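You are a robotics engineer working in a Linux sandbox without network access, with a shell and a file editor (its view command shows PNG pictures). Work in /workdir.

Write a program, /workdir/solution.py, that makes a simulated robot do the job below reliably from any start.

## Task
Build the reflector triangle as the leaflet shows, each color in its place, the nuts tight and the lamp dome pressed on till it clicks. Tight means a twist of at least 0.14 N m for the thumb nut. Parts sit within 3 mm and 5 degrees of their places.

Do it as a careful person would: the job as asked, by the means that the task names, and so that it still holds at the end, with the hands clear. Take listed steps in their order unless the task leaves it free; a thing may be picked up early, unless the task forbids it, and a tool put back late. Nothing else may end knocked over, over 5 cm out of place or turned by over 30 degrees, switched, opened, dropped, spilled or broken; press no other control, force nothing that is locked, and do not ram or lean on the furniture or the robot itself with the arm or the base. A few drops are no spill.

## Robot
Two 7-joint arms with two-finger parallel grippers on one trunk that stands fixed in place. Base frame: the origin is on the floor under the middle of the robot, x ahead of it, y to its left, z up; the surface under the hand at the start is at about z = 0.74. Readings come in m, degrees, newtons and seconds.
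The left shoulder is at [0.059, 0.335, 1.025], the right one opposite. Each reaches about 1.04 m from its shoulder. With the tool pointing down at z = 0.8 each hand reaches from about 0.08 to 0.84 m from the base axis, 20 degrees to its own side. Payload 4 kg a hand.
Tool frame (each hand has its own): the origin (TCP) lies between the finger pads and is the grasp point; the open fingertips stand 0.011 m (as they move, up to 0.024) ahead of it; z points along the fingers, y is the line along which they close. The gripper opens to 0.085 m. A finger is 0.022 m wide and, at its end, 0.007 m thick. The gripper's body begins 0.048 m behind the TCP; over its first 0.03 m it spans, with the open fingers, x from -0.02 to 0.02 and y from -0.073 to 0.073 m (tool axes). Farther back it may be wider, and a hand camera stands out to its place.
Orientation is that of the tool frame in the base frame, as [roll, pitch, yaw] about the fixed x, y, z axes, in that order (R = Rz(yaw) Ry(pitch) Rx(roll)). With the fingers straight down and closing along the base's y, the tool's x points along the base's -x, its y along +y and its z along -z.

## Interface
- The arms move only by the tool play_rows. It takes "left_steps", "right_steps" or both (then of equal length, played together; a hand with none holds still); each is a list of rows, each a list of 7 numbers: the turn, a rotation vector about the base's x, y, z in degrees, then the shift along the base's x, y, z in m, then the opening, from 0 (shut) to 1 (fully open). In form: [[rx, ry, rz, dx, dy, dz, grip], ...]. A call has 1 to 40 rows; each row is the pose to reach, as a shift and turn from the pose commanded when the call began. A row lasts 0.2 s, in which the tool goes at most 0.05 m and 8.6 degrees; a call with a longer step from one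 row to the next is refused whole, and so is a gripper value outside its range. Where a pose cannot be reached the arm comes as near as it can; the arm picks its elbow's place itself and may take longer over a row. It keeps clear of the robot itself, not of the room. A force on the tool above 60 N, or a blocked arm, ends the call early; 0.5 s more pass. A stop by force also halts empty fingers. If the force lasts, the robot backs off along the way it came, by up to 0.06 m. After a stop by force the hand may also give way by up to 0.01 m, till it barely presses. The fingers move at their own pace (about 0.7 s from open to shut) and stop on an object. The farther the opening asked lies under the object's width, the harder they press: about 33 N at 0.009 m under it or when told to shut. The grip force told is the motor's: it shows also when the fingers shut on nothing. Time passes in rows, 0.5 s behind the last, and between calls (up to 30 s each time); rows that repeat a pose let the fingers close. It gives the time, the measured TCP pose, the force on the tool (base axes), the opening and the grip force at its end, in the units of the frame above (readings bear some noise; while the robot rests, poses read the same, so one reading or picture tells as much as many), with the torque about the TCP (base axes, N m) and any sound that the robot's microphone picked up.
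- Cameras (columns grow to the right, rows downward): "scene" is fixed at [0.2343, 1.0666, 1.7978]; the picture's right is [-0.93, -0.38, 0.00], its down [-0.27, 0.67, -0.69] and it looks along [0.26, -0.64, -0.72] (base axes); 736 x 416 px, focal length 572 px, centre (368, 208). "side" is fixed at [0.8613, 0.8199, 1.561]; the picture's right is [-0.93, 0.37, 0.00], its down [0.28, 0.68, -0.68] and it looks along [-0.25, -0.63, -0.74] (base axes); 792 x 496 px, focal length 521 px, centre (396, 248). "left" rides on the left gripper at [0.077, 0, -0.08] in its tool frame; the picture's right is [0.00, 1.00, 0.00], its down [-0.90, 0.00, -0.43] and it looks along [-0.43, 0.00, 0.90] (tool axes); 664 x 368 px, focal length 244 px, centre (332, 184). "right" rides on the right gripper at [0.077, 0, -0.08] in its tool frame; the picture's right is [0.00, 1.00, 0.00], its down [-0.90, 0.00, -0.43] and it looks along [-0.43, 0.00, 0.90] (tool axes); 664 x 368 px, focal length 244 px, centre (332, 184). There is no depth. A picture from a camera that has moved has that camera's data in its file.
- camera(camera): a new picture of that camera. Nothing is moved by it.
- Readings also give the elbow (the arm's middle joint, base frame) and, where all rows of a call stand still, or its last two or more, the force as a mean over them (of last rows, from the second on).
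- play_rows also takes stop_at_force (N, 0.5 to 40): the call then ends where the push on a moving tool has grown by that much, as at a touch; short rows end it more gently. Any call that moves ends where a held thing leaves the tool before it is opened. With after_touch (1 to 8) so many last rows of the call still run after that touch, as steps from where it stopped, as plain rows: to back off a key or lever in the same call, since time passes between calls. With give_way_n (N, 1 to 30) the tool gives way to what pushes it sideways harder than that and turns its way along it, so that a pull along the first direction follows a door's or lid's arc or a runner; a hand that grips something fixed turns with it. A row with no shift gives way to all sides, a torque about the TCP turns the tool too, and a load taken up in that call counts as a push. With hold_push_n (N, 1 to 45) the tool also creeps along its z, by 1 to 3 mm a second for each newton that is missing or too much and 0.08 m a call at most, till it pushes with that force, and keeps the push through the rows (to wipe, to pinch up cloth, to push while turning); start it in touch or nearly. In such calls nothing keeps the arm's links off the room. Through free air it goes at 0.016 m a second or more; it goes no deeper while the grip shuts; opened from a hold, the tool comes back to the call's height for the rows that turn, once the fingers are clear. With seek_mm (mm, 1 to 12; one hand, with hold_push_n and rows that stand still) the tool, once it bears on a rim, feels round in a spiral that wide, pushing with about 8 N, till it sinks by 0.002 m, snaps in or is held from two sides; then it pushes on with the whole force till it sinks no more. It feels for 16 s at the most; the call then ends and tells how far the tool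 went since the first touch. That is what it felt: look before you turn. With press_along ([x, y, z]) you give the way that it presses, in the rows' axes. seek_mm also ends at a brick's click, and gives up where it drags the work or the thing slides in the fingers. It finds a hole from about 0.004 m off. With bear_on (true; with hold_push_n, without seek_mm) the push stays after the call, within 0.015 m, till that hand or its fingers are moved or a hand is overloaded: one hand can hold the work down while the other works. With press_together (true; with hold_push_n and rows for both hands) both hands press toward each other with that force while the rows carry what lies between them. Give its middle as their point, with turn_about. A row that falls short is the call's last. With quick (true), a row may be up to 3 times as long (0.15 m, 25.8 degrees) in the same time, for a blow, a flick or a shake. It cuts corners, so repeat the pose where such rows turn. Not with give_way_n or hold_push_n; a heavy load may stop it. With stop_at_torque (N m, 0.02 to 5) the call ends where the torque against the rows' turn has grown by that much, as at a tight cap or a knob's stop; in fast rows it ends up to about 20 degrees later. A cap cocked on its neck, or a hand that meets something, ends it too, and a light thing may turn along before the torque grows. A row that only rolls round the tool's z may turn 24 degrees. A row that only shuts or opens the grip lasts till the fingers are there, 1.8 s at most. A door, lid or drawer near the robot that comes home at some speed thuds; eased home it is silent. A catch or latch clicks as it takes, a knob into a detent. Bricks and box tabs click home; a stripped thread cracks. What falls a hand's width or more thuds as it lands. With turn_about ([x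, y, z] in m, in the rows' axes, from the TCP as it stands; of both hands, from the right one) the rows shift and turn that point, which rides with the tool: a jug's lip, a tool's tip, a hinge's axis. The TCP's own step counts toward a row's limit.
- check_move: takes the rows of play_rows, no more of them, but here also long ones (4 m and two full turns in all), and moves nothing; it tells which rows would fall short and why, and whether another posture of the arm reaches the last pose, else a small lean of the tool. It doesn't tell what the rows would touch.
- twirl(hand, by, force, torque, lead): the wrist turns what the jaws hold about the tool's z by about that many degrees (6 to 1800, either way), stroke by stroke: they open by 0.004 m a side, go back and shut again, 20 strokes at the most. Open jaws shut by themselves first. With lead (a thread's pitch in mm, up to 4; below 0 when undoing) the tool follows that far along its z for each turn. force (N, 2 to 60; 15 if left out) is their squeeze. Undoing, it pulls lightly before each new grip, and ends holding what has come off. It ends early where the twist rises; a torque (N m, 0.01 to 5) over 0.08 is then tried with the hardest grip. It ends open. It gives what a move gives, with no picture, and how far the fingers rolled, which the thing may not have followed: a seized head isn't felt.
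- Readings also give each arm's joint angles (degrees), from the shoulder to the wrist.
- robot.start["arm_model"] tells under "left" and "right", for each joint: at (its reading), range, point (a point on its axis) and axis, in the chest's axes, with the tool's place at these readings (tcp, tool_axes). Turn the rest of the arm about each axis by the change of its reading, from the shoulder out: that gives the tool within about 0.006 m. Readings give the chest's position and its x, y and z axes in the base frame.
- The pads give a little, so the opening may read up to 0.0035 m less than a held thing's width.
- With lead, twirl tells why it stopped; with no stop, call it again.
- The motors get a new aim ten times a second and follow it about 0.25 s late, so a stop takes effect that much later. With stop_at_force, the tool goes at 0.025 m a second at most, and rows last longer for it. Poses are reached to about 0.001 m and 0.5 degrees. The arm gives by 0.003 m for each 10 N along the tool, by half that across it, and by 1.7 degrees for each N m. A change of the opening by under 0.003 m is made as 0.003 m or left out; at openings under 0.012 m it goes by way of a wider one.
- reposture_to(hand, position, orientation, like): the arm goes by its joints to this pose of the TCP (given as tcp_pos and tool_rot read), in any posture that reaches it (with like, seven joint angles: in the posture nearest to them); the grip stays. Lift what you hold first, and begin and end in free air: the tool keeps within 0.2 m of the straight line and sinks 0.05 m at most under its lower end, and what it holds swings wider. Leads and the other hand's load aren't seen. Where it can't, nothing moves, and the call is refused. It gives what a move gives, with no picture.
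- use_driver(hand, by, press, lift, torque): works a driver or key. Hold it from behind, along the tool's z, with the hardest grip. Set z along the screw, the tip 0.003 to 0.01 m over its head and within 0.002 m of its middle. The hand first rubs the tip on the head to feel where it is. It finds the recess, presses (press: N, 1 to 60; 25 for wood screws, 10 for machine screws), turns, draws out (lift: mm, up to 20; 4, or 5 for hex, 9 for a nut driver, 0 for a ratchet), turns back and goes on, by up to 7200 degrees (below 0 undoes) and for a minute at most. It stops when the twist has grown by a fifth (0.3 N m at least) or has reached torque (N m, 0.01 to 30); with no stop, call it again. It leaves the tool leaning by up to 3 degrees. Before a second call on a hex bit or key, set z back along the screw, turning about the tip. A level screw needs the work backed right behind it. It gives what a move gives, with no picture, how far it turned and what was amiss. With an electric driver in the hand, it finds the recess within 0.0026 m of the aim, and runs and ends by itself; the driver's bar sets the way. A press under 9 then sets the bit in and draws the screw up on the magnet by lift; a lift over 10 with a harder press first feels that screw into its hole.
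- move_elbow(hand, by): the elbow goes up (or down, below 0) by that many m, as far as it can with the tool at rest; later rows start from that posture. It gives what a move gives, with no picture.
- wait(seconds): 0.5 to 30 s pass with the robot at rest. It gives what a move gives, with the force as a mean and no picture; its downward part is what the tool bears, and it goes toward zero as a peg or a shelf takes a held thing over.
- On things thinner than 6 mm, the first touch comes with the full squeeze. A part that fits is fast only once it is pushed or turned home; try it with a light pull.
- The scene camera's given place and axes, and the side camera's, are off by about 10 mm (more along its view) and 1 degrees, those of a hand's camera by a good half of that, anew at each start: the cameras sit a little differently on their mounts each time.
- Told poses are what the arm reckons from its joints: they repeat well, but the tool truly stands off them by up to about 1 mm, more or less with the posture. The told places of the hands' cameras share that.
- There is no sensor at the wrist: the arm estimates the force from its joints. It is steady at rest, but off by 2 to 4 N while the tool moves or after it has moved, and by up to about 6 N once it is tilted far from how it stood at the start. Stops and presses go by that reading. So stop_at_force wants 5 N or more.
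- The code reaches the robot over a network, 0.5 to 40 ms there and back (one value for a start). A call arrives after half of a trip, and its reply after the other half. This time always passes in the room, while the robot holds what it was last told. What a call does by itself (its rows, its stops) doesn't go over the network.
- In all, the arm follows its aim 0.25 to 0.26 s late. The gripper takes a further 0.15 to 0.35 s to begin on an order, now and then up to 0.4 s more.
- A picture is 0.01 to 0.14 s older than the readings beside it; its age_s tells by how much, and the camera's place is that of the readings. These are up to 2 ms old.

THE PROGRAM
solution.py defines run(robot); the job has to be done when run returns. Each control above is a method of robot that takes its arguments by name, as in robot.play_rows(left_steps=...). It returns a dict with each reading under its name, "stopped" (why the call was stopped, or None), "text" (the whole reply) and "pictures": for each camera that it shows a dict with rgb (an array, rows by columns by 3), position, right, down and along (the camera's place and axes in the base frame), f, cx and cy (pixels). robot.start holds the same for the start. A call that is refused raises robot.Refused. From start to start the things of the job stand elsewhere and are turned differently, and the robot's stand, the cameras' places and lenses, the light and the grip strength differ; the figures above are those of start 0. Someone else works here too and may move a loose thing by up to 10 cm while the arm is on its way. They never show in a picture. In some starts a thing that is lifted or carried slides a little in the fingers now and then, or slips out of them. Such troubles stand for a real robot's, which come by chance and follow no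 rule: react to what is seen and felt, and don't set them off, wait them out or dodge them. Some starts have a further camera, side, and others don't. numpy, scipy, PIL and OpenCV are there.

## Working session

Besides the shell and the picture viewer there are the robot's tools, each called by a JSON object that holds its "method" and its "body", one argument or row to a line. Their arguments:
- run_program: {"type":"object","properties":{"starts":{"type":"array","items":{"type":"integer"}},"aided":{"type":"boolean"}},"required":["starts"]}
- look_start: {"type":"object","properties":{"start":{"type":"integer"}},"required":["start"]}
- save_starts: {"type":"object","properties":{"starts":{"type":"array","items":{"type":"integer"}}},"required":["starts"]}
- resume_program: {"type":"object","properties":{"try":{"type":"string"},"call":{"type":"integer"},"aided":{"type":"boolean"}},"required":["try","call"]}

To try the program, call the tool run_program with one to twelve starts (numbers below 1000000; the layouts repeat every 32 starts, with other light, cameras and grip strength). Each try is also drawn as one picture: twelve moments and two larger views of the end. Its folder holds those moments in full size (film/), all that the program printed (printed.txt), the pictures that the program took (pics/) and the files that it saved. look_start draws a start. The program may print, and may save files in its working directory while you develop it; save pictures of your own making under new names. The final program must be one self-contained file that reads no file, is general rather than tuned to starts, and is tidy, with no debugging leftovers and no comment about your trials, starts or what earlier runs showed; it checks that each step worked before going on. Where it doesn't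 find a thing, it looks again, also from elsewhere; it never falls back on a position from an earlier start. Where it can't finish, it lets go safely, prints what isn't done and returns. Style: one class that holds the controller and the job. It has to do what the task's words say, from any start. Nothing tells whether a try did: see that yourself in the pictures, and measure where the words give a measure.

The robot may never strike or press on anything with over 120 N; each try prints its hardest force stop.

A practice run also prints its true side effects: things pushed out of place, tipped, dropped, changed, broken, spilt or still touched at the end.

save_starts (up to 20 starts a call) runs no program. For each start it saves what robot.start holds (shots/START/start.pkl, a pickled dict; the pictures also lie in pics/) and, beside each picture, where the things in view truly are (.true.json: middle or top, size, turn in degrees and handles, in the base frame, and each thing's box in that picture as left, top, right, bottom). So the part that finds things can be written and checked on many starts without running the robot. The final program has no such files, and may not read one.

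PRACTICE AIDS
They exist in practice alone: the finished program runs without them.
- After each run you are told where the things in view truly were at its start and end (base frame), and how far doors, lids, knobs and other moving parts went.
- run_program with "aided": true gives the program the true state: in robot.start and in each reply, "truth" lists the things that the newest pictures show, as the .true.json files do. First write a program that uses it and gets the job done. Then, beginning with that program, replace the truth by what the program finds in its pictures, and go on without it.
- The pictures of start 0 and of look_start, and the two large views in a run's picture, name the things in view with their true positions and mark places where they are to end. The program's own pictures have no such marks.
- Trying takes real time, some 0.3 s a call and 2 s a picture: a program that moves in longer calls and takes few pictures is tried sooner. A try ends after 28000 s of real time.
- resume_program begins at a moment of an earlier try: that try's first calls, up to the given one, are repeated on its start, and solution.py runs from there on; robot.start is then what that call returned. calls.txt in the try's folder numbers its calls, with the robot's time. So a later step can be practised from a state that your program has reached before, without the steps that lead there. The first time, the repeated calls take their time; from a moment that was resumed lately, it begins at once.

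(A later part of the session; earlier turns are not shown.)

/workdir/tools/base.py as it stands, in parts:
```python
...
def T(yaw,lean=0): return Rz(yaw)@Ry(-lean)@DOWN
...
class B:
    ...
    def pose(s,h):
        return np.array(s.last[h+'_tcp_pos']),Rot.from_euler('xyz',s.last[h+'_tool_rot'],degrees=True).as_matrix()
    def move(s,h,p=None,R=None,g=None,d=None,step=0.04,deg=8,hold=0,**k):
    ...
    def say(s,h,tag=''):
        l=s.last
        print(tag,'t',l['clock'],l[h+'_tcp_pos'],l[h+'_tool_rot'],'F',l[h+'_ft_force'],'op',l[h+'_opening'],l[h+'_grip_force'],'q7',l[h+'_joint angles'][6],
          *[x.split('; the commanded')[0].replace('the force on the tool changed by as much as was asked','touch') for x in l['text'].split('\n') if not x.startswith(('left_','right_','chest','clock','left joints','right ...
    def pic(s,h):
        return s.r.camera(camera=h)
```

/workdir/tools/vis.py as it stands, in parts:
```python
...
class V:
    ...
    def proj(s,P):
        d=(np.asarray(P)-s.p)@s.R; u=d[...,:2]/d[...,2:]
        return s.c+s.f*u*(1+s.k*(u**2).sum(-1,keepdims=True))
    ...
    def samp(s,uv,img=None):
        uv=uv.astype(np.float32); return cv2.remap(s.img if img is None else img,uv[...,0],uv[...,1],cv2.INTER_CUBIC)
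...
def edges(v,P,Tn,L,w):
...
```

View /workdir/tmp/m.png

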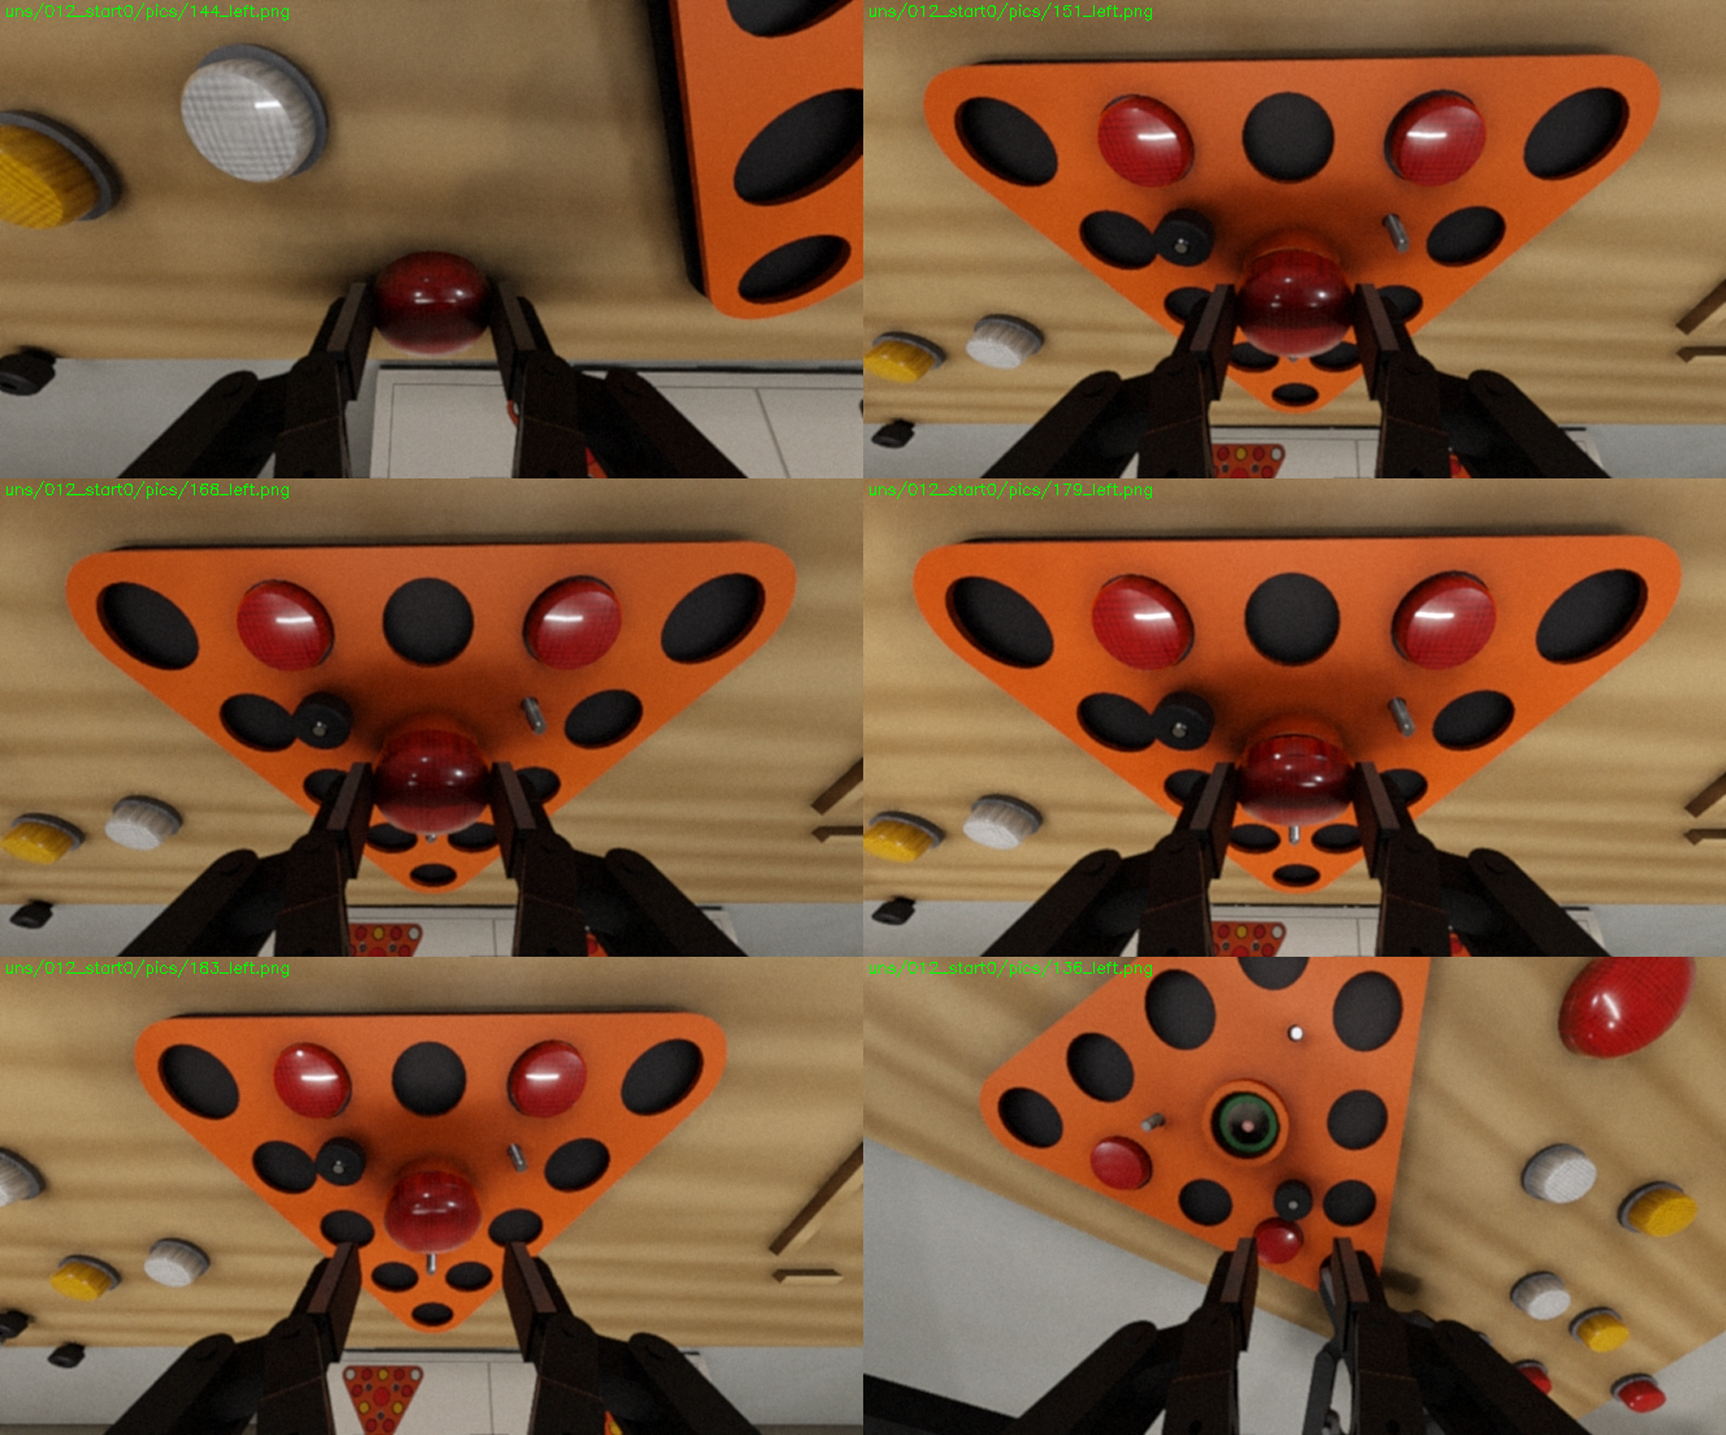

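View /workdir/start0/pics/000_side.png

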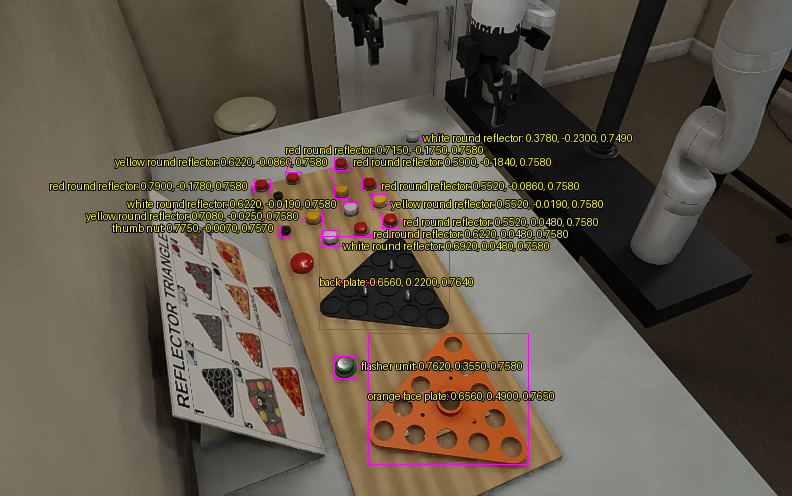

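```bash
cd /workdir
cat > tools/sil.py <<'E'
import sys;sys.path.append('/workdir/tools')
from vis import *
np.set_printoptions(precision=4,suppress=True,linewidth=160)
def unit(v): return v/(np.linalg.norm(v,axis=-1,keepdims=True)+1e-12)
def sil(v,foot,a,prof,K=48):
    r,h=np.array(prof).T
    mid=foot+a*h.mean(); w=mid-v.p; d=np.linalg.norm(w); w/=d
    e1=unit(np.cross(v.R[:,1],w)); e2=np.cross(w,e1)
    t=np.arange(K)*2*np.pi/K; m0=np.cos(t)[:,None]*e1+np.sin(t)[:,None]*e2; m=m0
    for i in range(3):
        al=m@a; rad=m-al[:,None]*a; j=(al[:,None]*h+np.linalg.norm(rad,axis=1)[:,None]*r).argmax(1)
        P=foot+h[j,None]*a+r[j,None]*unit(rad)
        q=P-v.p; m=unit(m0-w*((q*m0).sum(1)/(q@w))[:,None])
    return P,unit((m@v.R)[:,:2])
def crop(v,c,half,sc,gam=0.6):
    c=np.array(c); X,Y=np.meshgrid((np.arange(2*half*sc))/sc-half+c[0],(np.arange(2*half*sc))/sc-half+c[1])
    im=v.samp(np.stack([X,Y],-1)); im=(255*np.clip(im/255,0,1)**gam).astype(np.uint8)[...,::-1].copy()
    return im,(lambda uv:((uv-c+half)*sc))
def dots(im,uv,col=(0,255,0),r=1):
    for p in uv: cv2.circle(im,(int(p[0]*16),int(p[1]*16)),r*16,col,-1,cv2.LINE_AA,4)
E
cat > tmp/d1.py <<'E'
import sys;sys.path.append('tools')
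from sil import *
cal=np.load('tmp/cal0L.npy');Z=np.array([0,0,1.])
fs=['runs/004_start0/pics/056_left','runs/004_start0/pics/058_left','runs/012_start0/pics/136_left','runs/012_start0/pics/144_left','runs/004_start0/pics/003_left','runs/004_start0/pics/013_left']
t=np.radians(np.arange(0,91,15));prof=[(0.0245,0)]+[(0.0245*np.cos(a),0.011+0.012*np.sin(a)) for a in t]
ims=[]
for f in fs:
    v=V(f).cal(cal);foot=np.array([0.764,0.0963,0.749])
    im,m=crop(v,v.proj(foot+Z*0.01),70,4);P,n=sil(v,foot,Z,prof);dots(im,m(v.proj(P)));ims.append(im)
v=V('runs/005_start0/pics/066_right');print(v.p,v.R[:,2])
cv2.imwrite('tmp/m.png',np.vstack([np.hstack(ims[:3]),np.hstack(ims[3:]),cv2.resize((255*(v.img/255)**.6).astype(np.uint8)[...,::-1],(1680,931))]))
E
python3 tmp/d1.py
```

```text
[ 0.4032 -0.194   1.0833] [ 0.2947  0.2912 -0.9101]
```

View /workdir/tmp/m.png

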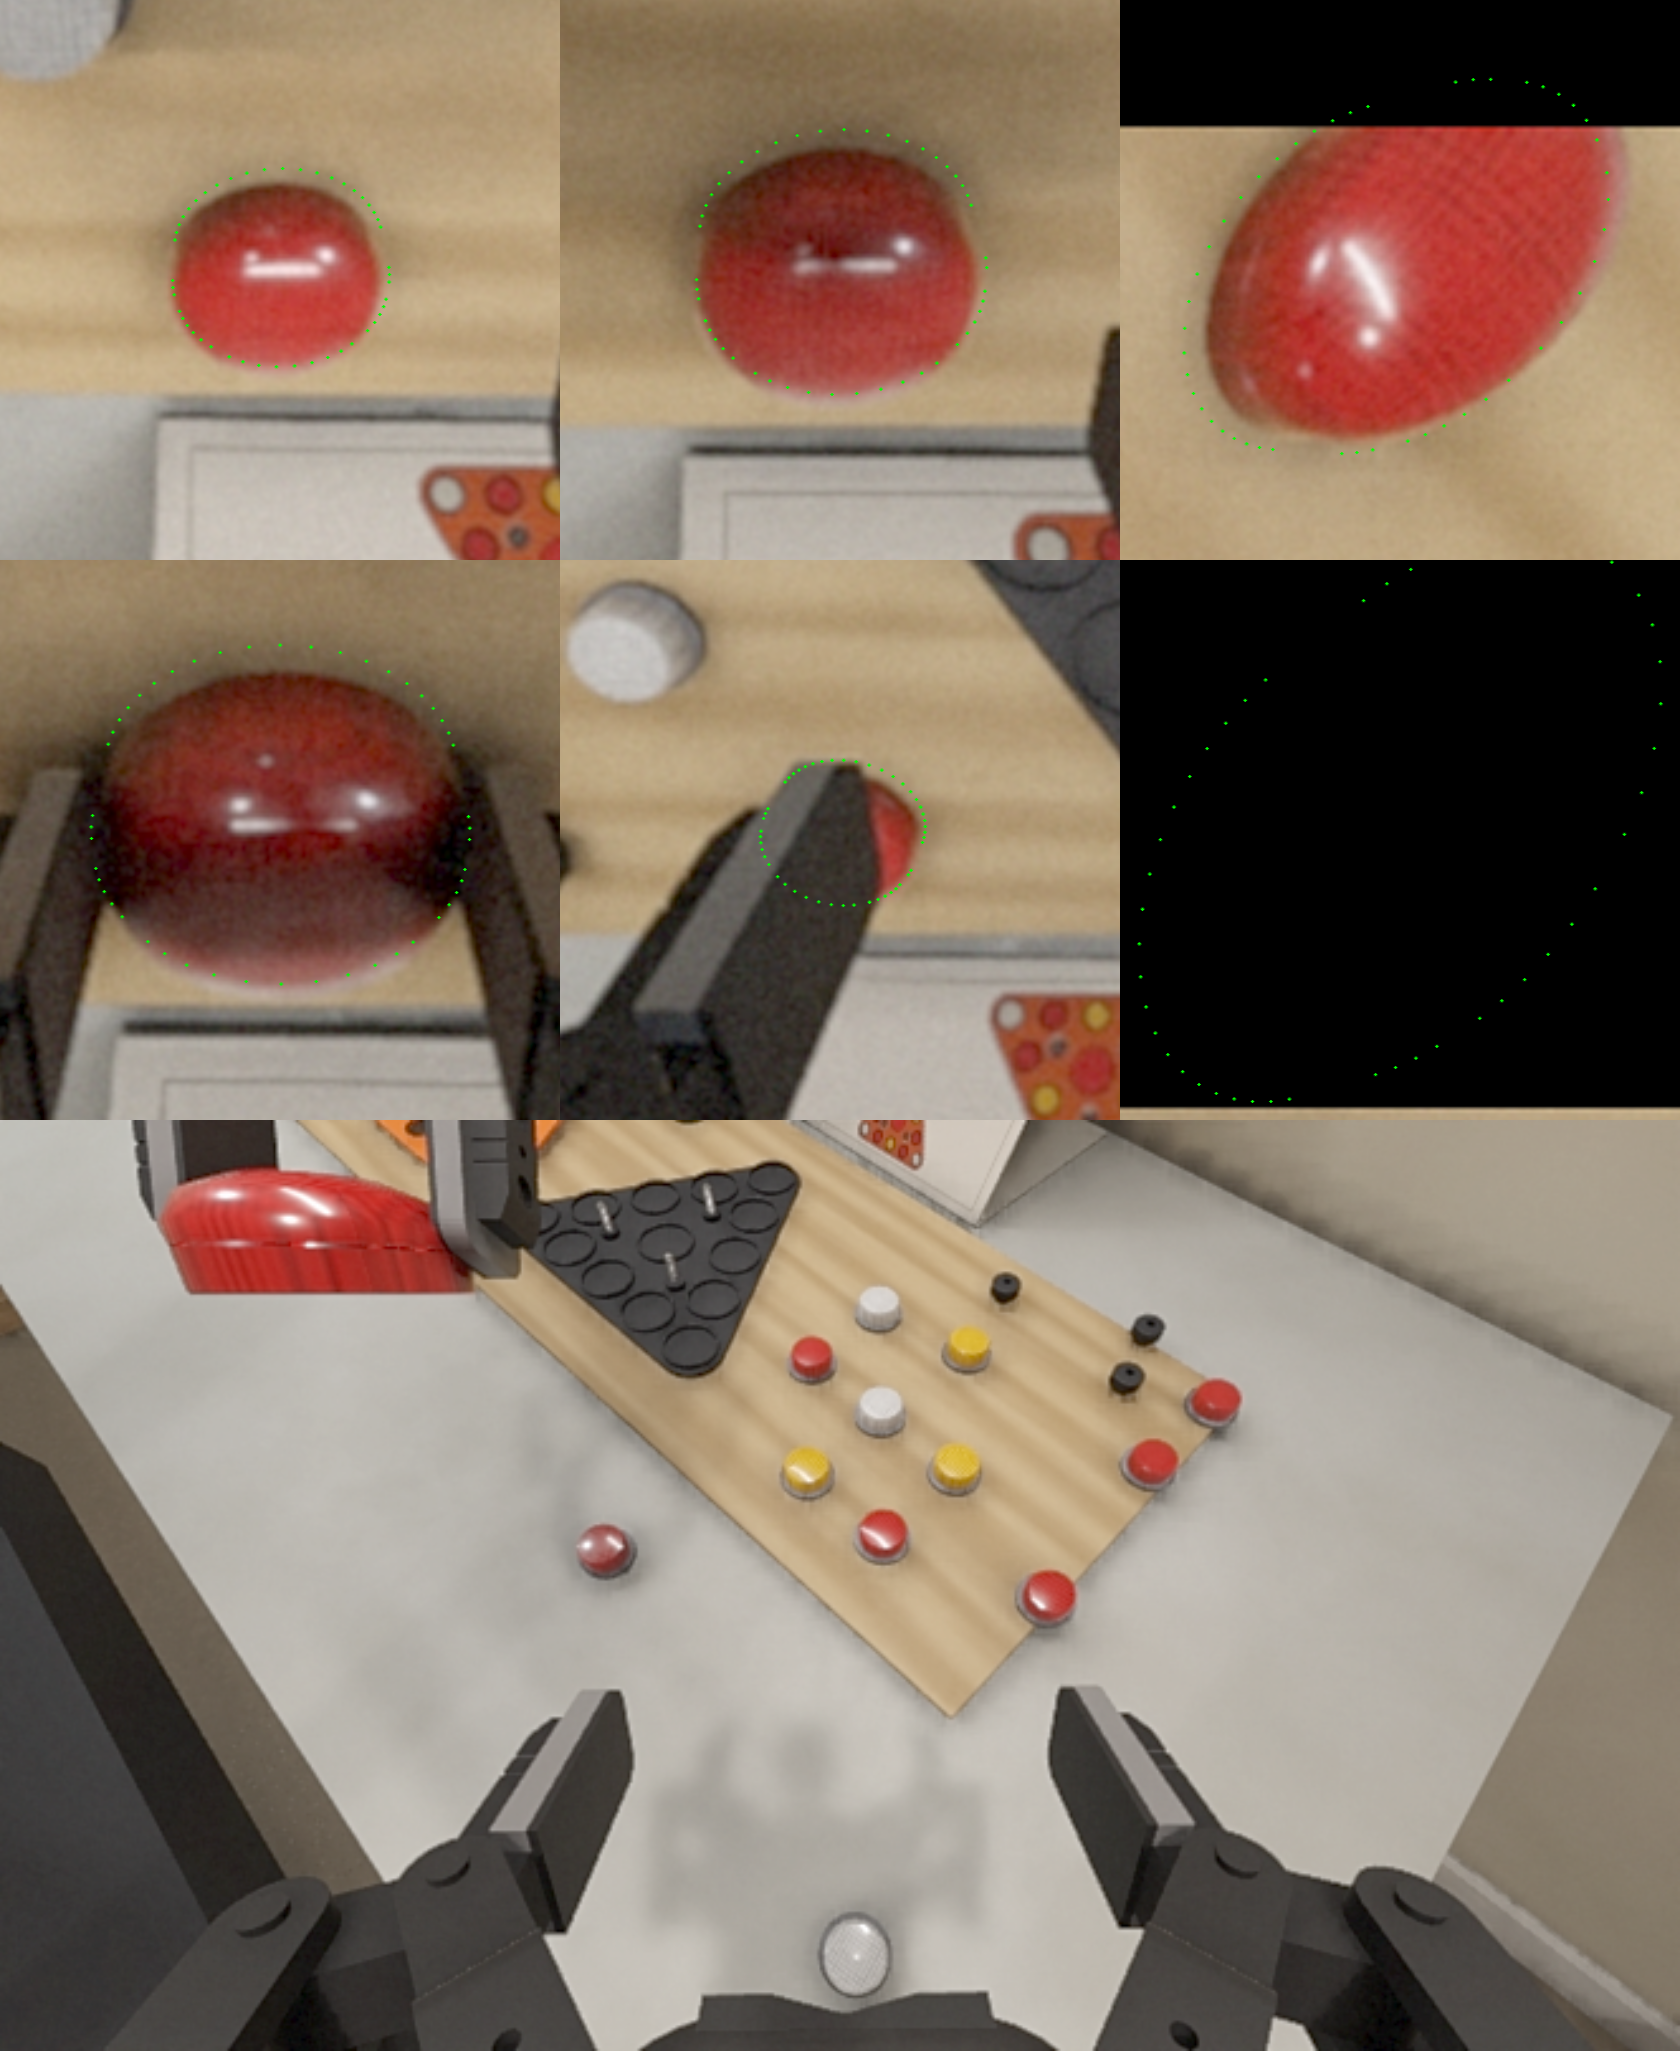

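```bash
cd /workdir; cat >> tools/sil.py <<'E'
def edg(v,P,n,L):
    uv=v.proj(P);o=np.arange(-L-1,L+1.01,0.25);t=np.stack([-n[:,1],n[:,0]],1)
    pr=sum(v.samp(uv[:,None]+o[None,:,None]*n[:,None]+k*t[:,None]) for k in(-1,0,1))/3
    g=np.linalg.norm(ndi.gaussian_filter1d(pr,2,axis=1,order=1)*4,axis=2)
    i=g[:,4:-4].argmax(1)+4; r=np.arange(len(i))
    return uv+n*o[i][:,None],(g[r,i]>4)&(uv[:,1]>4)&(uv[:,0]<660)
E
cat > tmp/d1.py <<'E'
import sys;sys.path.append('tools')
from sil import *
import glob
cal=np.load('tmp/cal0L.npy');Z=np.array([0,0,1.])
fs=['runs/004_start0/pics/056_left','runs/004_start0/pics/058_left','runs/012_start0/pics/136_left']
for f in sorted(glob.glob('runs/004_start0/pics/0[0-4]*_left.png')):
    v=V(f[:-4]).cal(cal);u=v.proj(np.array([0.766,0.096,0.76]))
    if 20<u[0]<640 and 20<u[1]<200: fs.append(f[:-4])
print(fs)
vs=[V(f).cal(cal) for f in fs[:6]]
t=np.radians(np.arange(0,91,10))
def prof(x): return [(x[2],0)]+[(x[2]*np.cos(a),x[3]+x[4]*np.sin(a)) for a in t]
x=np.array([0.7665,0.0958,0.0243,0.009,0.011])
for L in (4,3,2,2):
    ob=[]
    for v in vs:
        P,n=sil(v,np.r_[x[:2],0.749],Z,prof(x));ob.append((v,n,*edg(v,P,n,L)))
    s=least_squares(lambda x:np.concatenate([((v.proj(sil(v,np.r_[x[:2],0.749],Z,prof(x))[0])-e)*n).sum(1)[ok] for v,n,e,ok in ob]),x,loss='cauchy',f_scale=L/4,x_scale=0.001);x=s.x;print(x,np.median(abs(s.fun)))
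ims=[]
for v in vs:
    foot=np.r_[x[:2],0.749]
    im,m=crop(v,v.proj(foot+Z*0.01),60,3);P,n=sil(v,foot,Z,prof(x));dots(im,m(v.proj(P)));ims.append(im)
cv2.imwrite('tmp/m.png',np.hstack(ims))
E
python3 tmp/d1.py
```

```text
['runs/004_start0/pics/056_left', 'runs/004_start0/pics/058_left', 'runs/012_start0/pics/136_left', 'runs/004_start0/pics/008_left', 'runs/004_start0/pics/021_left']
[0.7665 0.0953 0.0235 0.0121 0.0081] 0.4266732099264543
[0.7664 0.0954 0.0234 0.0129 0.0054] 0.43721496622315875
[0.7664 0.0954 0.0234 0.0131 0.005 ] 0.45740531152999836
[0.7665 0.0954 0.0234 0.0131 0.005 ] 0.4689571600193073
```

View /workdir/tmp/m.png

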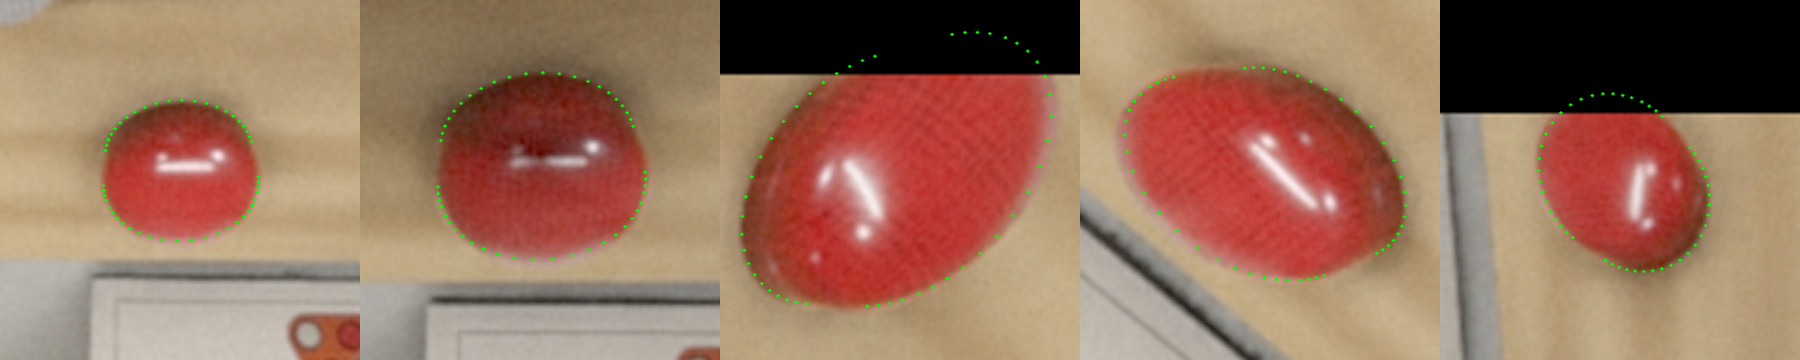

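```bash
cd /workdir; cat > tmp/d2.py <<'E'
import sys;sys.path.append('tools')
from sil import *
cal=np.load('tmp/cal0L.npy');Z=np.array([0,0,1.])
def u(a): a=np.radians(a);return np.stack([np.cos(a),np.sin(a),0*a],-1)
C=[];N=[]
for k in range(3):
    a=120.*k
    for t in np.linspace(-60,60,20): C.append(u(np.array(a)));N.append(u(a+t))
    for t in np.linspace(0,1,50): C.append(u(np.array(a))*(1-t)+u(np.array(a+120))*t);N.append(u(np.array(a+60)))
C,N=np.array(C),np.array(N)
HC=np.repeat([u(np.array(120.*k))*(1-t)+u(np.array(120.*k+120))*t for k in range(3) for t in(0,.25,.5,.75)],24,0);HN=np.tile(u(np.arange(24)*15.),(12,1))
def face(x,v):
    cx,cy,zt,yaw=x;R=Rot.from_rotvec([0,0,yaw]).as_matrix()
    P=np.vstack([C*.1155+N*.025,HC*.1155+HN*.0164])@R.T+[cx,cy,zt];n=np.vstack([N,-HN])@R.T
    P[:,2]-=.003*(((v.p0-P)*n).sum(1)>0); return P,np.cross(Z,n)
t=np.radians(np.arange(0,91,10));prof=[(.0244,0)]+[(.0244*np.cos(a),.011+.01*np.sin(a)) for a in t]
ims=[]
for n_ in (136,151,155,159,168,179,183):
    v=V(f'runs/012_start0/pics/{n_}_left').cal(cal);x=np.array([.6267,.2223,.763,0])
    for L in (8,4,2,2):
        e,n,ok=edges(v,*face(x,v),L,[-1,.5,.5])
        s=least_squares(lambda x:((v.proj(face(x,v)[0])-e)*n).sum(1)[ok],x,loss='cauchy',f_scale=L/4);x=s.x
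    Rt=v.R0@np.array([[0,1,0],[-.9026,0,-.4305],[-.4305,0,.9026]]);tcp=v.p0-Rt@[.077,0,-.08]
    print(n_,x,tcp)
    if n_ in(155,168,179):
        im,m=crop(v,[332,225],60,5);P=np.r_[x[:2],.777]+.0214*u(np.arange(0,360,10.));dots(im,m(v.proj(P)));dots(im,m(v.proj(P-Z*.014)),(255,255,0));ims.append(im)
cv2.imwrite('tmp/m.png',np.hstack(ims))
E
python3 tmp/d2.py
```

```text
136 [0.6269 0.2223 0.7635 0.0111] [0.6035 0.1798 0.8484]
151 [0.6267 0.2215 0.763  0.0069] [0.6237 0.2231 0.8051]
155 [0.6268 0.2221 0.7632 0.007 ] [0.6198 0.2235 0.8048]
159 [0.6269 0.2223 0.7633 0.0054] [0.6208 0.2231 0.8052]
168 [0.6267 0.2225 0.7631 0.0053] [0.6216 0.2231 0.8049]
179 [0.6274 0.222  0.7631 0.0047] [0.6241 0.2225 0.8013]
183 [0.6277 0.2221 0.7631 0.0025] [0.6213 0.2229 0.8347]
```

View /workdir/tmp/m.png

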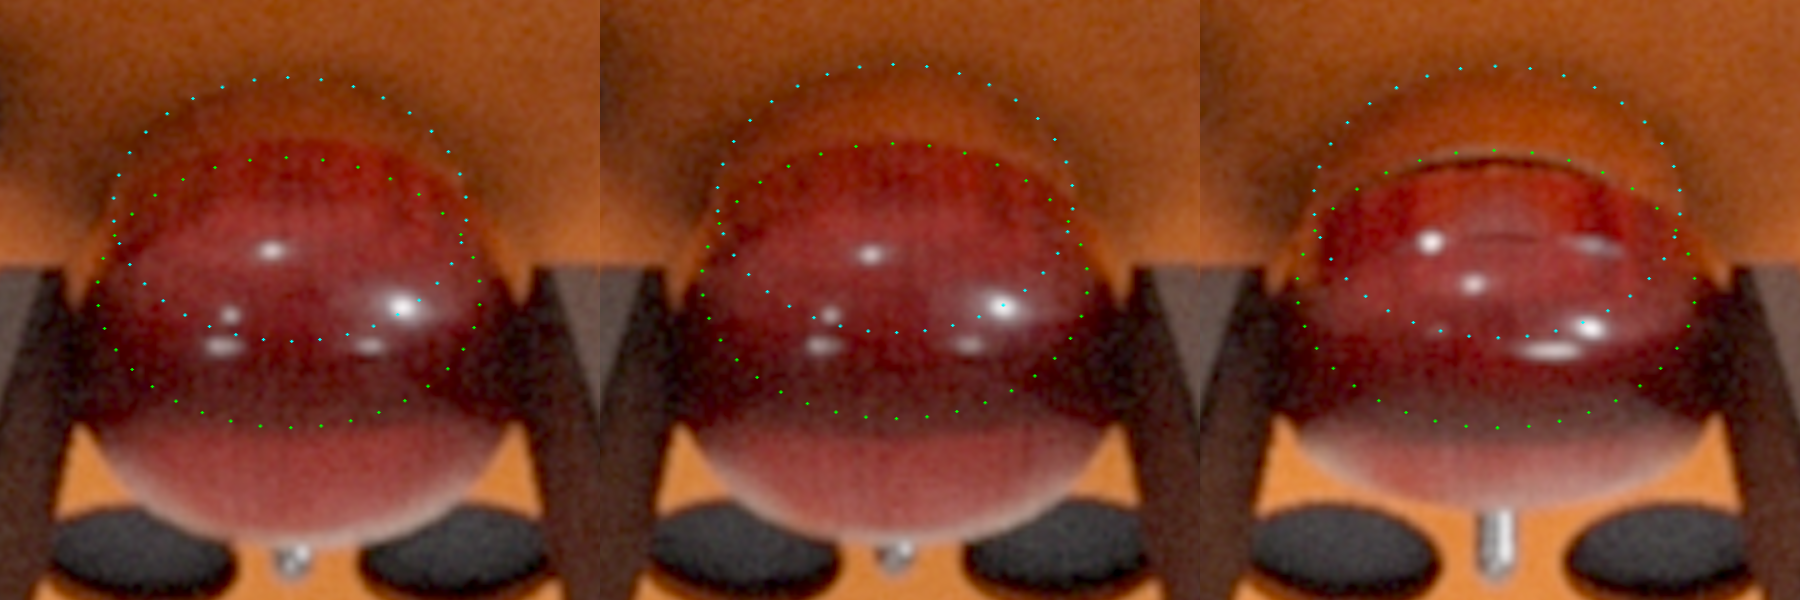

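```bash
cd /workdir; cat tools/base.py > solution.py; cat >> solution.py <<'E'
def run(robot):
    import sys,time
    sys.stdout=open('log.txt','w',buffering=1)
    b=B(robot);h='left';t0=time.time()
    def pick(p,z,R,w):
        q=np.array([*p,z])-R[:,2]*0.0228
        b.move(h,q+[0,0,0.05],R,g=(w+0.016)/0.085);b.move(h,q,R,step=0.01,hold=1)
        b.move(h,g=0);b.say(h,'grip');b.pic(h);g=b.pose(h)[0];b.move(h,d=[0,0,0.045],step=0.015);return g
    def tr(*n): return [(t['centre'],t['yaw'],t['foot_top_z'][0]) for t in [[t for t in b.last['truth'] if t['name'].startswith(i)][0] for i in n]]
    def rel(w): b.move(h,g=(w+0.008)/0.085);b.move(h,d=[0,0,0.05],step=0.015);b.pic(h)
    o=0.028/0.085
    def play(rows,**k): b.last=robot.play_rows(left_steps=rows,**k)
    def line(a):
        l=b.last;print(a,l['left_torque'][2],l['left_tool_rot'][2],l['left_ft_force'],l['left_opening'],tr('back','thumb'),[x for x in l['text'].split('\n') if x.startswith(('heard','stopped'))])
    a=2011;crack=False
    for n in (10,21,21):
        for i in range(n):
            play([[0,0,-10,0,0,0,0]]);a+=10;line(a)
            crack='crack' in b.last['text']
            if crack: break
        if crack: break
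        play([[0,0,21*i,0,0,0,o] for i in range(0,11)]+[[0,0,210,0,0,0,0]]);line('regrip')
    rel(0.022)
    b.move('right',d=[0,0,0.05],step=0.02);b.move('right',[0.5,-0.2,0.9],T(-120,-30));print(tr('back'))
    C=np.array([0.6268,0.2222,0])
    b.move(h,R=T(170));b.move(h,R=T(100))
    R=T(0,10);D=np.array([0.7666,0.0955,0.749])
    off=pick(D[:2],0.754,R,0.049)-D
    q=C+[0,0,0.781]+off
    b.move(h,q+[0,0,0.015],R);b.move(h,q,R);b.pic(h)
    for dx,dy in ((0,0),(-.8,0),(0,-.8),(0,.8),(-1.6,0),(.8,0),(-.8,-.8),(-.8,.8)):
        b.move(h,d=[0,0,q[2]-b.pose(h)[0][2]]);t=q+[dx/1000,dy/1000,0]
        for k in range(5):
            b.move(h,t,R);e=b.pose(h)[0]-t;print((e*1000).round(1),end='')
            if np.hypot(*e[:2])<0.00025:break
        b.move(h,t-[0,0,0.02],R,step=0.002,stop_at_force=6);print(t);b.say(h,'down');b.pic(h)
        if (b.pose(h)[0]-off)[2]<0.775:break
    else: return
    for i in range(14):
        b.move(h,d=[0,0,-0.002],step=0.003);b.say(h,'press')
        if 'click' in b.last['text']:break
    b.pic(h)
    rel(0.049);print(tr('back'),time.time()-t0)
E
```

```text
(no output)
```

{"method": "resume_program", "body": {
  "try": "012_start0",
  "call": 106,
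  "aided": true
}}

```text
start 0: the program ran to its end; ended at 323 s after 131 calls; force stops 0; side effects: tr dome is still touched; picture: runs/013_start0/film.png
truly, at the start (base frame, m): back plate middle [0.656, 0.22, 0.764], turned -90.0 degrees; white round reflector middle [0.622, -0.019, 0.758], turned -90.0 degrees; red round reflector middle [0.552, 0.048, 0.758], turned -90.0 degrees; yellow round reflector middle [0.708, -0.025, 0.758], turned -154.0 degrees; red round reflector middle [0.59, -0.184, 0.758], turned 158.0 degrees; white round reflector middle [0.378, -0.23, 0.749], turned 11.0 degrees; red round reflector middle [0.79, -0.178, 0.758], turned -141.0 degrees; yellow round reflector middle [0.552, -0.019, 0.758], turned -90.0 degrees; red round reflector middle [0.622, 0.048, 0.758], turned -90.0 degrees; white round reflector middle [0.692, 0.048, 0.758], turned -90.0 degrees; red round reflector middle [0.552, -0.086, 0.758], turned -90.0 degrees; yellow round reflector middle [0.622, -0.086, 0.758], turned -90.0 degrees; red round reflector middle [0.715, -0.175, 0.758], turned 5.0 degrees; flasher unit middle [0.762, 0.355, 0.758], turned -90.0 degrees; orange face plate middle [0.656, 0.49, 0.765], turned -90.0 degrees; thumb nut middle [0.775, -0.007, 0.757], turned 119.0 degrees
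truly, at the end (base frame, m): back plate middle [0.663, 0.211, 0.764], turned -96.0 degrees; white round reflector middle [0.622, -0.018, 0.758], turned -90.0 degrees; red round reflector middle [0.581, 0.27, 0.763], turned -96.0 degrees; yellow round reflector middle [0.708, -0.024, 0.758], turned -154.0 degrees; red round reflector middle [0.59, -0.183, 0.758], turned 158.0 degrees; white round reflector middle [0.378, -0.23, 0.749], turned 11.0 degrees; red round reflector middle [0.79, -0.177, 0.758], turned -141.0 degrees; yellow round reflector middle [0.552, -0.018, 0.758], turned -90.0 degrees; red round reflector middle [0.572, 0.17, 0.763], turned -93.0 degrees; white round reflector middle [0.692, 0.049, 0.758], turned -90.0 degrees; red round reflector middle [0.552, -0.085, 0.758], turned -90.0 degrees; yellow round reflector middle [0.622, -0.085, 0.758], turned -90.0 degrees; red round reflector middle [0.715, -0.174, 0.758], turned 5.0 degrees; flasher unit middle [0.634, 0.214, 0.763], turned -95.0 degrees; orange face plate middle [0.663, 0.212, 0.768], turned -95.0 degrees; thumb nut middle [0.606, 0.175, 0.771], turned 10.0 degrees
```

```bash
cd /workdir; cat runs/013*/log.txt | cut -c1-200
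```

```text
2021 -0.07 21.7 [1.0, -0.3, -0.8] 0.0216 [([0.656, 0.222, 0.764], -90.0, 0.749), ([0.603, 0.18, 0.771], -119.0, 0.763)] []
2031 0.0 11.8 [-0.1, -0.3, -0.2] 0.0216 [([0.656, 0.222, 0.764], -90.0, 0.749), ([0.603, 0.18, 0.771], -129.0, 0.763)] []
2041 0.01 1.5 [-0.9, 1.3, 0.9] 0.0216 [([0.656, 0.222, 0.764], -90.0, 0.749), ([0.603, 0.18, 0.771], -139.0, 0.763)] []
2051 0.09 -8.5 [-0.3, 2.3, -0.4] 0.0216 [([0.656, 0.222, 0.764], -90.0, 0.749), ([0.603, 0.18, 0.771], -149.0, 0.763)] []
2061 -0.11 -18.4 [-0.7, 2.6, -0.3] 0.0216 [([0.656, 0.222, 0.764], -90.0, 0.749), ([0.603, 0.18, 0.771], -159.0, 0.763)] []
2071 -0.06 -28.3 [-2.4, 1.9, 0.0] 0.0216 [([0.656, 0.222, 0.764], -90.0, 0.749), ([0.603, 0.18, 0.771], -169.0, 0.763)] []
2081 0.11 -38.4 [-2.4, 1.0, -0.2] 0.0216 [([0.656, 0.222, 0.764], -90.0, 0.749), ([0.603, 0.18, 0.771], -179.0, 0.763)] []
2091 0.07 -48.4 [-2.2, 1.9, 0.1] 0.0216 [([0.656, 0.222, 0.764], -90.0, 0.749), ([0.603, 0.18, 0.771], 171.0, 0.763)] []
2101 0.04 -58.3 [-1.5, 1.5, 0.8] 0.0216 [([0.656, 0.222, 0.764], -90.0, 0.749), ([0.603, 0.18, 0.771], 161.0, 0.763)] []
2111 0.0 -68.2 [-2.3, 2.4, 0.2] 0.0216 [([0.656, 0.222, 0.764], -90.0, 0.749), ([0.603, 0.18, 0.771], 151.0, 0.763)] []
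regrip 0.01 141.6 [0.0, 0.0, 1.0] 0.0216 [([0.656, 0.222, 0.764], -90.0, 0.749), ([0.603, 0.18, 0.771], 151.0, 0.763)] []
2121 0.02 131.6 [-0.3, -1.1, 0.3] 0.0216 [([0.656, 0.222, 0.764], -90.0, 0.749), ([0.603, 0.18, 0.771], 141.0, 0.763)] []
2131 -0.02 121.7 [-0.7, -1.3, 0.9] 0.0216 [([0.656, 0.222, 0.764], -90.0, 0.749), ([0.603, 0.18, 0.771], 131.0, 0.763)] []
2141 0.12 111.7 [-0.3, -0.6, 0.9] 0.0216 [([0.656, 0.222, 0.764], -90.0, 0.749), ([0.603, 0.18, 0.771], 121.0, 0.763)] []
2151 -0.05 101.5 [0.5, -1.0, -0.4] 0.0216 [([0.656, 0.222, 0.764], -90.0, 0.749), ([0.603, 0.18, 0.77], 111.0, 0.762)] []
2161 0.09 91.9 [0.5, -1.6, 0.6] 0.0216 [([0.656, 0.222, 0.764], -90.0, 0.749), ([0.604, 0.18, 0.77], 102.0, 0.762)] []
2171 0.17 82.0 [1.3, -1.9, 0.0] 0.0212 [([0.656, 0.222, 0.764], -90.0, 0.749), ([0.604, 0.18, 0.77], 95.0, 0.762)] []
2181 0.28 72.2 [1.2, -1.8, -1.1] 0.0212 [([0.656, 0.222, 0.764], -90.0, 0.749), ([0.604, 0.18, 0.77], 88.0, 0.762)] []
2191 0.28 62.4 [-0.5, -0.5, 0.2] 0.0216 [([0.656, 0.222, 0.764], -90.0, 0.749), ([0.604, 0.18, 0.77], 82.0, 0.762)] []
2201 0.2 52.0 [0.7, -0.8, -0.1] 0.022 [([0.656, 0.222, 0.764], -90.0, 0.749), ([0.604, 0.18, 0.77], 80.0, 0.762)] []
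2211 0.11 41.9 [-0.6, 0.1, -1.0] 0.0216 [([0.656, 0.222, 0.764], -90.0, 0.749), ([0.604, 0.18, 0.77], 80.0, 0.762)] []
2221 0.33 32.3 [-2.1, -0.6, 0.0] 0.0216 [([0.656, 0.222, 0.764], -90.0, 0.749), ([0.604, 0.18, 0.77], 80.0, 0.762)] []
2231 0.27 22.0 [2.6, -1.8, -0.1] 0.022 [([0.661, 0.217, 0.764], -93.0, 0.749), ([0.606, 0.179, 0.77], 76.0, 0.762)] []
2241 0.27 11.7 [2.7, -3.5, -1.1] 0.022 [([0.661, 0.217, 0.764], -93.0, 0.749), ([0.606, 0.179, 0.77], 76.0, 0.762)] []
2251 0.29 2.0 [1.6, -3.2, 0.1] 0.0212 [([0.661, 0.217, 0.764], -93.0, 0.749), ([0.606, 0.179, 0.77], 75.0, 0.762)] []
2261 0.26 -7.9 [1.0, -3.6, 0.2] 0.0216 [([0.661, 0.217, 0.764], -93.0, 0.749), ([0.606, 0.179, 0.77], 75.0, 0.762)] []
2271 0.2 -17.9 [0.6, -3.2, 0.3] 0.022 [([0.661, 0.217, 0.764], -93.0, 0.749), ([0.606, 0.179, 0.77], 75.0, 0.762)] []
2281 0.2 -28.0 [-0.3, -0.5, 0.5] 0.0212 [([0.661, 0.217, 0.764], -93.0, 0.749), ([0.606, 0.179, 0.77], 75.0, 0.762)] []
2291 0.4 -37.9 [-1.8, 0.0, 0.0] 0.0216 [([0.661, 0.217, 0.764], -93.0, 0.749), ([0.606, 0.179, 0.77], 74.0, 0.762)] []
2301 0.34 -47.6 [0.9, 0.4, 0.8] 0.022 [([0.665, 0.213, 0.764], -95.0, 0.749), ([0.608, 0.177, 0.77], 72.0, 0.762)] []
2311 0.04 -58.2 [1.0, 2.9, 0.5] 0.0216 [([0.665, 0.213, 0.764], -95.0, 0.749), ([0.608, 0.177, 0.77], 72.0, 0.762)] []
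2321 0.49 -67.7 [6.4, 0.8, 0.2] 0.0216 [([0.667, 0.209, 0.764], -97.0, 0.749), ([0.61, 0.175, 0.77], 70.0, 0.762)] []
regrip -0.04 141.9 [0.1, 1.7, -0.5] 0.0216 [([0.665, 0.213, 0.764], -96.0, 0.749), ([0.609, 0.177, 0.77], 71.0, 0.762)] []
2331 0.21 132.0 [1.3, 2.8, 0.3] 0.0216 [([0.666, 0.213, 0.764], -96.0, 0.749), ([0.609, 0.177, 0.77], 61.0, 0.762)] []
2341 0.25 122.4 [4.3, 0.9, -0.3] 0.0216 [([0.666, 0.212, 0.764], -96.0, 0.749), ([0.609, 0.177, 0.77], 51.0, 0.762)] []
2351 0.29 112.5 [4.6, 2.2, -0.4] 0.0216 [([0.666, 0.212, 0.764], -96.0, 0.749), ([0.608, 0.176, 0.77], 42.0, 0.762)] []
2361 0.32 102.3 [4.5, 3.2, -0.3] 0.0216 [([0.665, 0.211, 0.764], -97.0, 0.749), ([0.608, 0.176, 0.77], 32.0, 0.762)] []
2371 0.17 92.4 [8.5, 0.2, -0.4] 0.0216 [([0.665, 0.211, 0.764], -97.0, 0.749), ([0.608, 0.176, 0.77], 23.0, 0.762)] []
2381 0.35 82.3 [8.0, 1.4, -0.5] 0.022 [([0.665, 0.211, 0.764], -97.0, 0.749), ([0.607, 0.176, 0.77], 22.0, 0.762)] []
2391 0.14 72.2 [8.1, 1.1, 0.2] 0.0216 [([0.663, 0.211, 0.764], -96.0, 0.749), ([0.606, 0.176, 0.77], 21.0, 0.762)] []
2401 0.35 62.4 [6.8, 0.0, -0.3] 0.0216 [([0.662, 0.212, 0.764], -96.0, 0.749), ([0.605, 0.176, 0.77], 21.0, 0.762)] []
2411 0.27 52.1 [7.3, -0.5, -0.3] 0.022 [([0.662, 0.212, 0.764], -96.0, 0.749), ([0.605, 0.176, 0.77], 18.0, 0.762)] []
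2421 0.27 42.1 [7.9, -2.2, 0.4] 0.022 [([0.662, 0.212, 0.764], -96.0, 0.749), ([0.605, 0.176, 0.77], 18.0, 0.762)] []
2431 0.28 32.1 [4.8, -2.5, -0.6] 0.0212 [([0.662, 0.212, 0.764], -96.0, 0.749), ([0.605, 0.176, 0.77], 18.0, 0.762)] []
2441 0.22 21.9 [5.0, -4.3, -1.0] 0.022 [([0.662, 0.212, 0.764], -96.0, 0.749), ([0.605, 0.176, 0.77], 17.0, 0.762)] []
2451 0.2 12.1 [2.6, -3.2, -0.8] 0.022 [([0.662, 0.212, 0.764], -96.0, 0.749), ([0.605, 0.176, 0.77], 16.0, 0.762)] []
2461 0.2 1.9 [2.4, -3.3, 0.1] 0.0212 [([0.662, 0.212, 0.764], -96.0, 0.749), ([0.605, 0.176, 0.77], 15.0, 0.762)] []
2471 0.15 -7.9 [2.1, -4.6, 0.9] 0.0216 [([0.662, 0.212, 0.764], -96.0, 0.749), ([0.605, 0.176, 0.77], 14.0, 0.762)] []
2481 0.25 -17.9 [-1.3, -3.4, -0.1] 0.022 [([0.662, 0.212, 0.764], -96.0, 0.749), ([0.605, 0.176, 0.77], 13.0, 0.762)] []
2491 0.33 -28.3 [-1.6, -4.6, 0.0] 0.0216 [([0.662, 0.212, 0.764], -96.0, 0.749), ([0.605, 0.176, 0.77], 13.0, 0.762)] []
2501 0.16 -38.0 [-0.3, -2.9, 0.0] 0.0216 [([0.662, 0.212, 0.764], -96.0, 0.749), ([0.606, 0.176, 0.77], 12.0, 0.762)] []
2511 0.2 -47.8 [-1.4, -2.1, -0.8] 0.022 [([0.663, 0.212, 0.764], -96.0, 0.749), ([0.606, 0.177, 0.77], 11.0, 0.762)] []
2521 0.16 -57.9 [-0.6, 0.1, -0.3] 0.0216 [([0.663, 0.212, 0.764], -96.0, 0.749), ([0.606, 0.177, 0.77], 10.0, 0.762)] []
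2531 0.05 -67.9 [0.6, 1.2, -1.0] 0.0212 [([0.663, 0.212, 0.764], -96.0, 0.749), ([0.606, 0.177, 0.77], 9.0, 0.762)] []
regrip 0.03 141.7 [-2.1, -2.1, -0.1] 0.0216 [([0.663, 0.213, 0.764], -96.0, 0.749), ([0.606, 0.177, 0.77], 9.0, 0.762)] []
[([0.663, 0.211, 0.764], -95.0, 0.749)]
grip t 273.9 [0.7629, 0.0957, 0.7772] [180.0, 10.2, -179.8] F [-0.6, -1.1, 0.2] op 0.0488 33.0 q7 164.9
[ 0.7 -0.5  1.1][-0.5  0.   0. ][-0.4  0.1 -0.6][0.3 0.3 0. ][ 0.1  0.2 -0.1][0.6231 0.2224 0.8092]
down t 283.7 [0.6234, 0.2224, 0.8047] [-179.9, 10.1, -179.7] F [-1.0, -0.6, -0.1] op 0.0488 32.8 q7 159.3 stopped in row 6 (left hand): touch
[-0.6 -0.4 -0.7][0.5 0.1 0.9][ 0.3  0.2 -0.4][-0.8 -0.4 -0.4][ 0.5 -0.3  0.8][0.6223 0.2224 0.8092]
down t 289.7 [0.6232, 0.2224, 0.8047] [179.9, 9.7, -179.7] F [-0.8, -0.3, 0.4] op 0.0488 32.6 q7 159.1 stopped in row 6 (left hand): touch
[ 0.1 -0.5  0.6][-0.6  0.1 -0.2][ 0.3 -0.5  0.3][-0.3  0.7 -1.1][-0.5 -0.6 -0.2][0.6231 0.2216 0.8092]
down t 295.6 [0.6234, 0.2213, 0.8048] [-179.9, 10.3, -179.9] F [0.0, -0.1, 0.5] op 0.0488 32.6 q7 158.8 stopped in row 5 (left hand): touch
[-0.1 -0.4 -0.4][-0.2  0.4  0.4][-0.  -0.7 -0.5][0.2 0.6 0.8][-0.2 -0.3 -0.3][0.6231 0.2232 0.8092]
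down t 301.2 [0.6234, 0.2228, 0.8046] [-179.9, 10.3, -179.9] F [0.6, -0.5, 0.6] op 0.0488 32.7 q7 158.7 stopped in row 4 (left hand): touch
[0.7 0.  0.8][-0.4  0.1 -1.2][0.1 1.1 0.3][ 0.7 -1.2  0.3][-0.8 -0.6  0.1][0.6215 0.2224 0.8092]
down t 306.9 [0.6214, 0.2227, 0.805] [179.8, 9.5, -179.6] F [-0.6, -1.2, 1.0] op 0.0488 32.9 q7 158.3 stopped in row 4 (left hand): touch
[-0.3  0.4 -0.3][-0.1 -0.8 -0.5][-0.6  0.7  0.7][ 0.9 -0.3 -0.8][-0.1 -0.4  0.7][0.6239 0.2224 0.8092]
down t 312.7 [0.6239, 0.2221, 0.8048] [-179.7, 9.9, -180.0] F [-2.1, -1.6, 0.6] op 0.0488 32.6 q7 158.7 stopped in row 5 (left hand): touch
[-0.8  0.  -0.1][0.5 0.  0.2][-0.2 -0.8 -0.3][ 0.7  0.6 -0.1][-0.8  0.1 -0.1][0.6223 0.2216 0.8092]
down t 318.7 [0.622, 0.2218, 0.8048] [179.9, 10.0, 179.9] F [-0.6, -0.6, 0.3] op 0.0488 32.6 q7 157.9 stopped in row 5 (left hand): touch
[-0.4 -0.5  0. ][-0.   0.2 -0.5][0.6223 0.2232 0.8092]
down t 322.6 [0.6226, 0.2237, 0.8048] [179.9, 10.0, 180.0] F [-0.2, -1.1, 1.0] op 0.0488 32.1 q7 157.9 stopped in row 6 (left hand): touch
```

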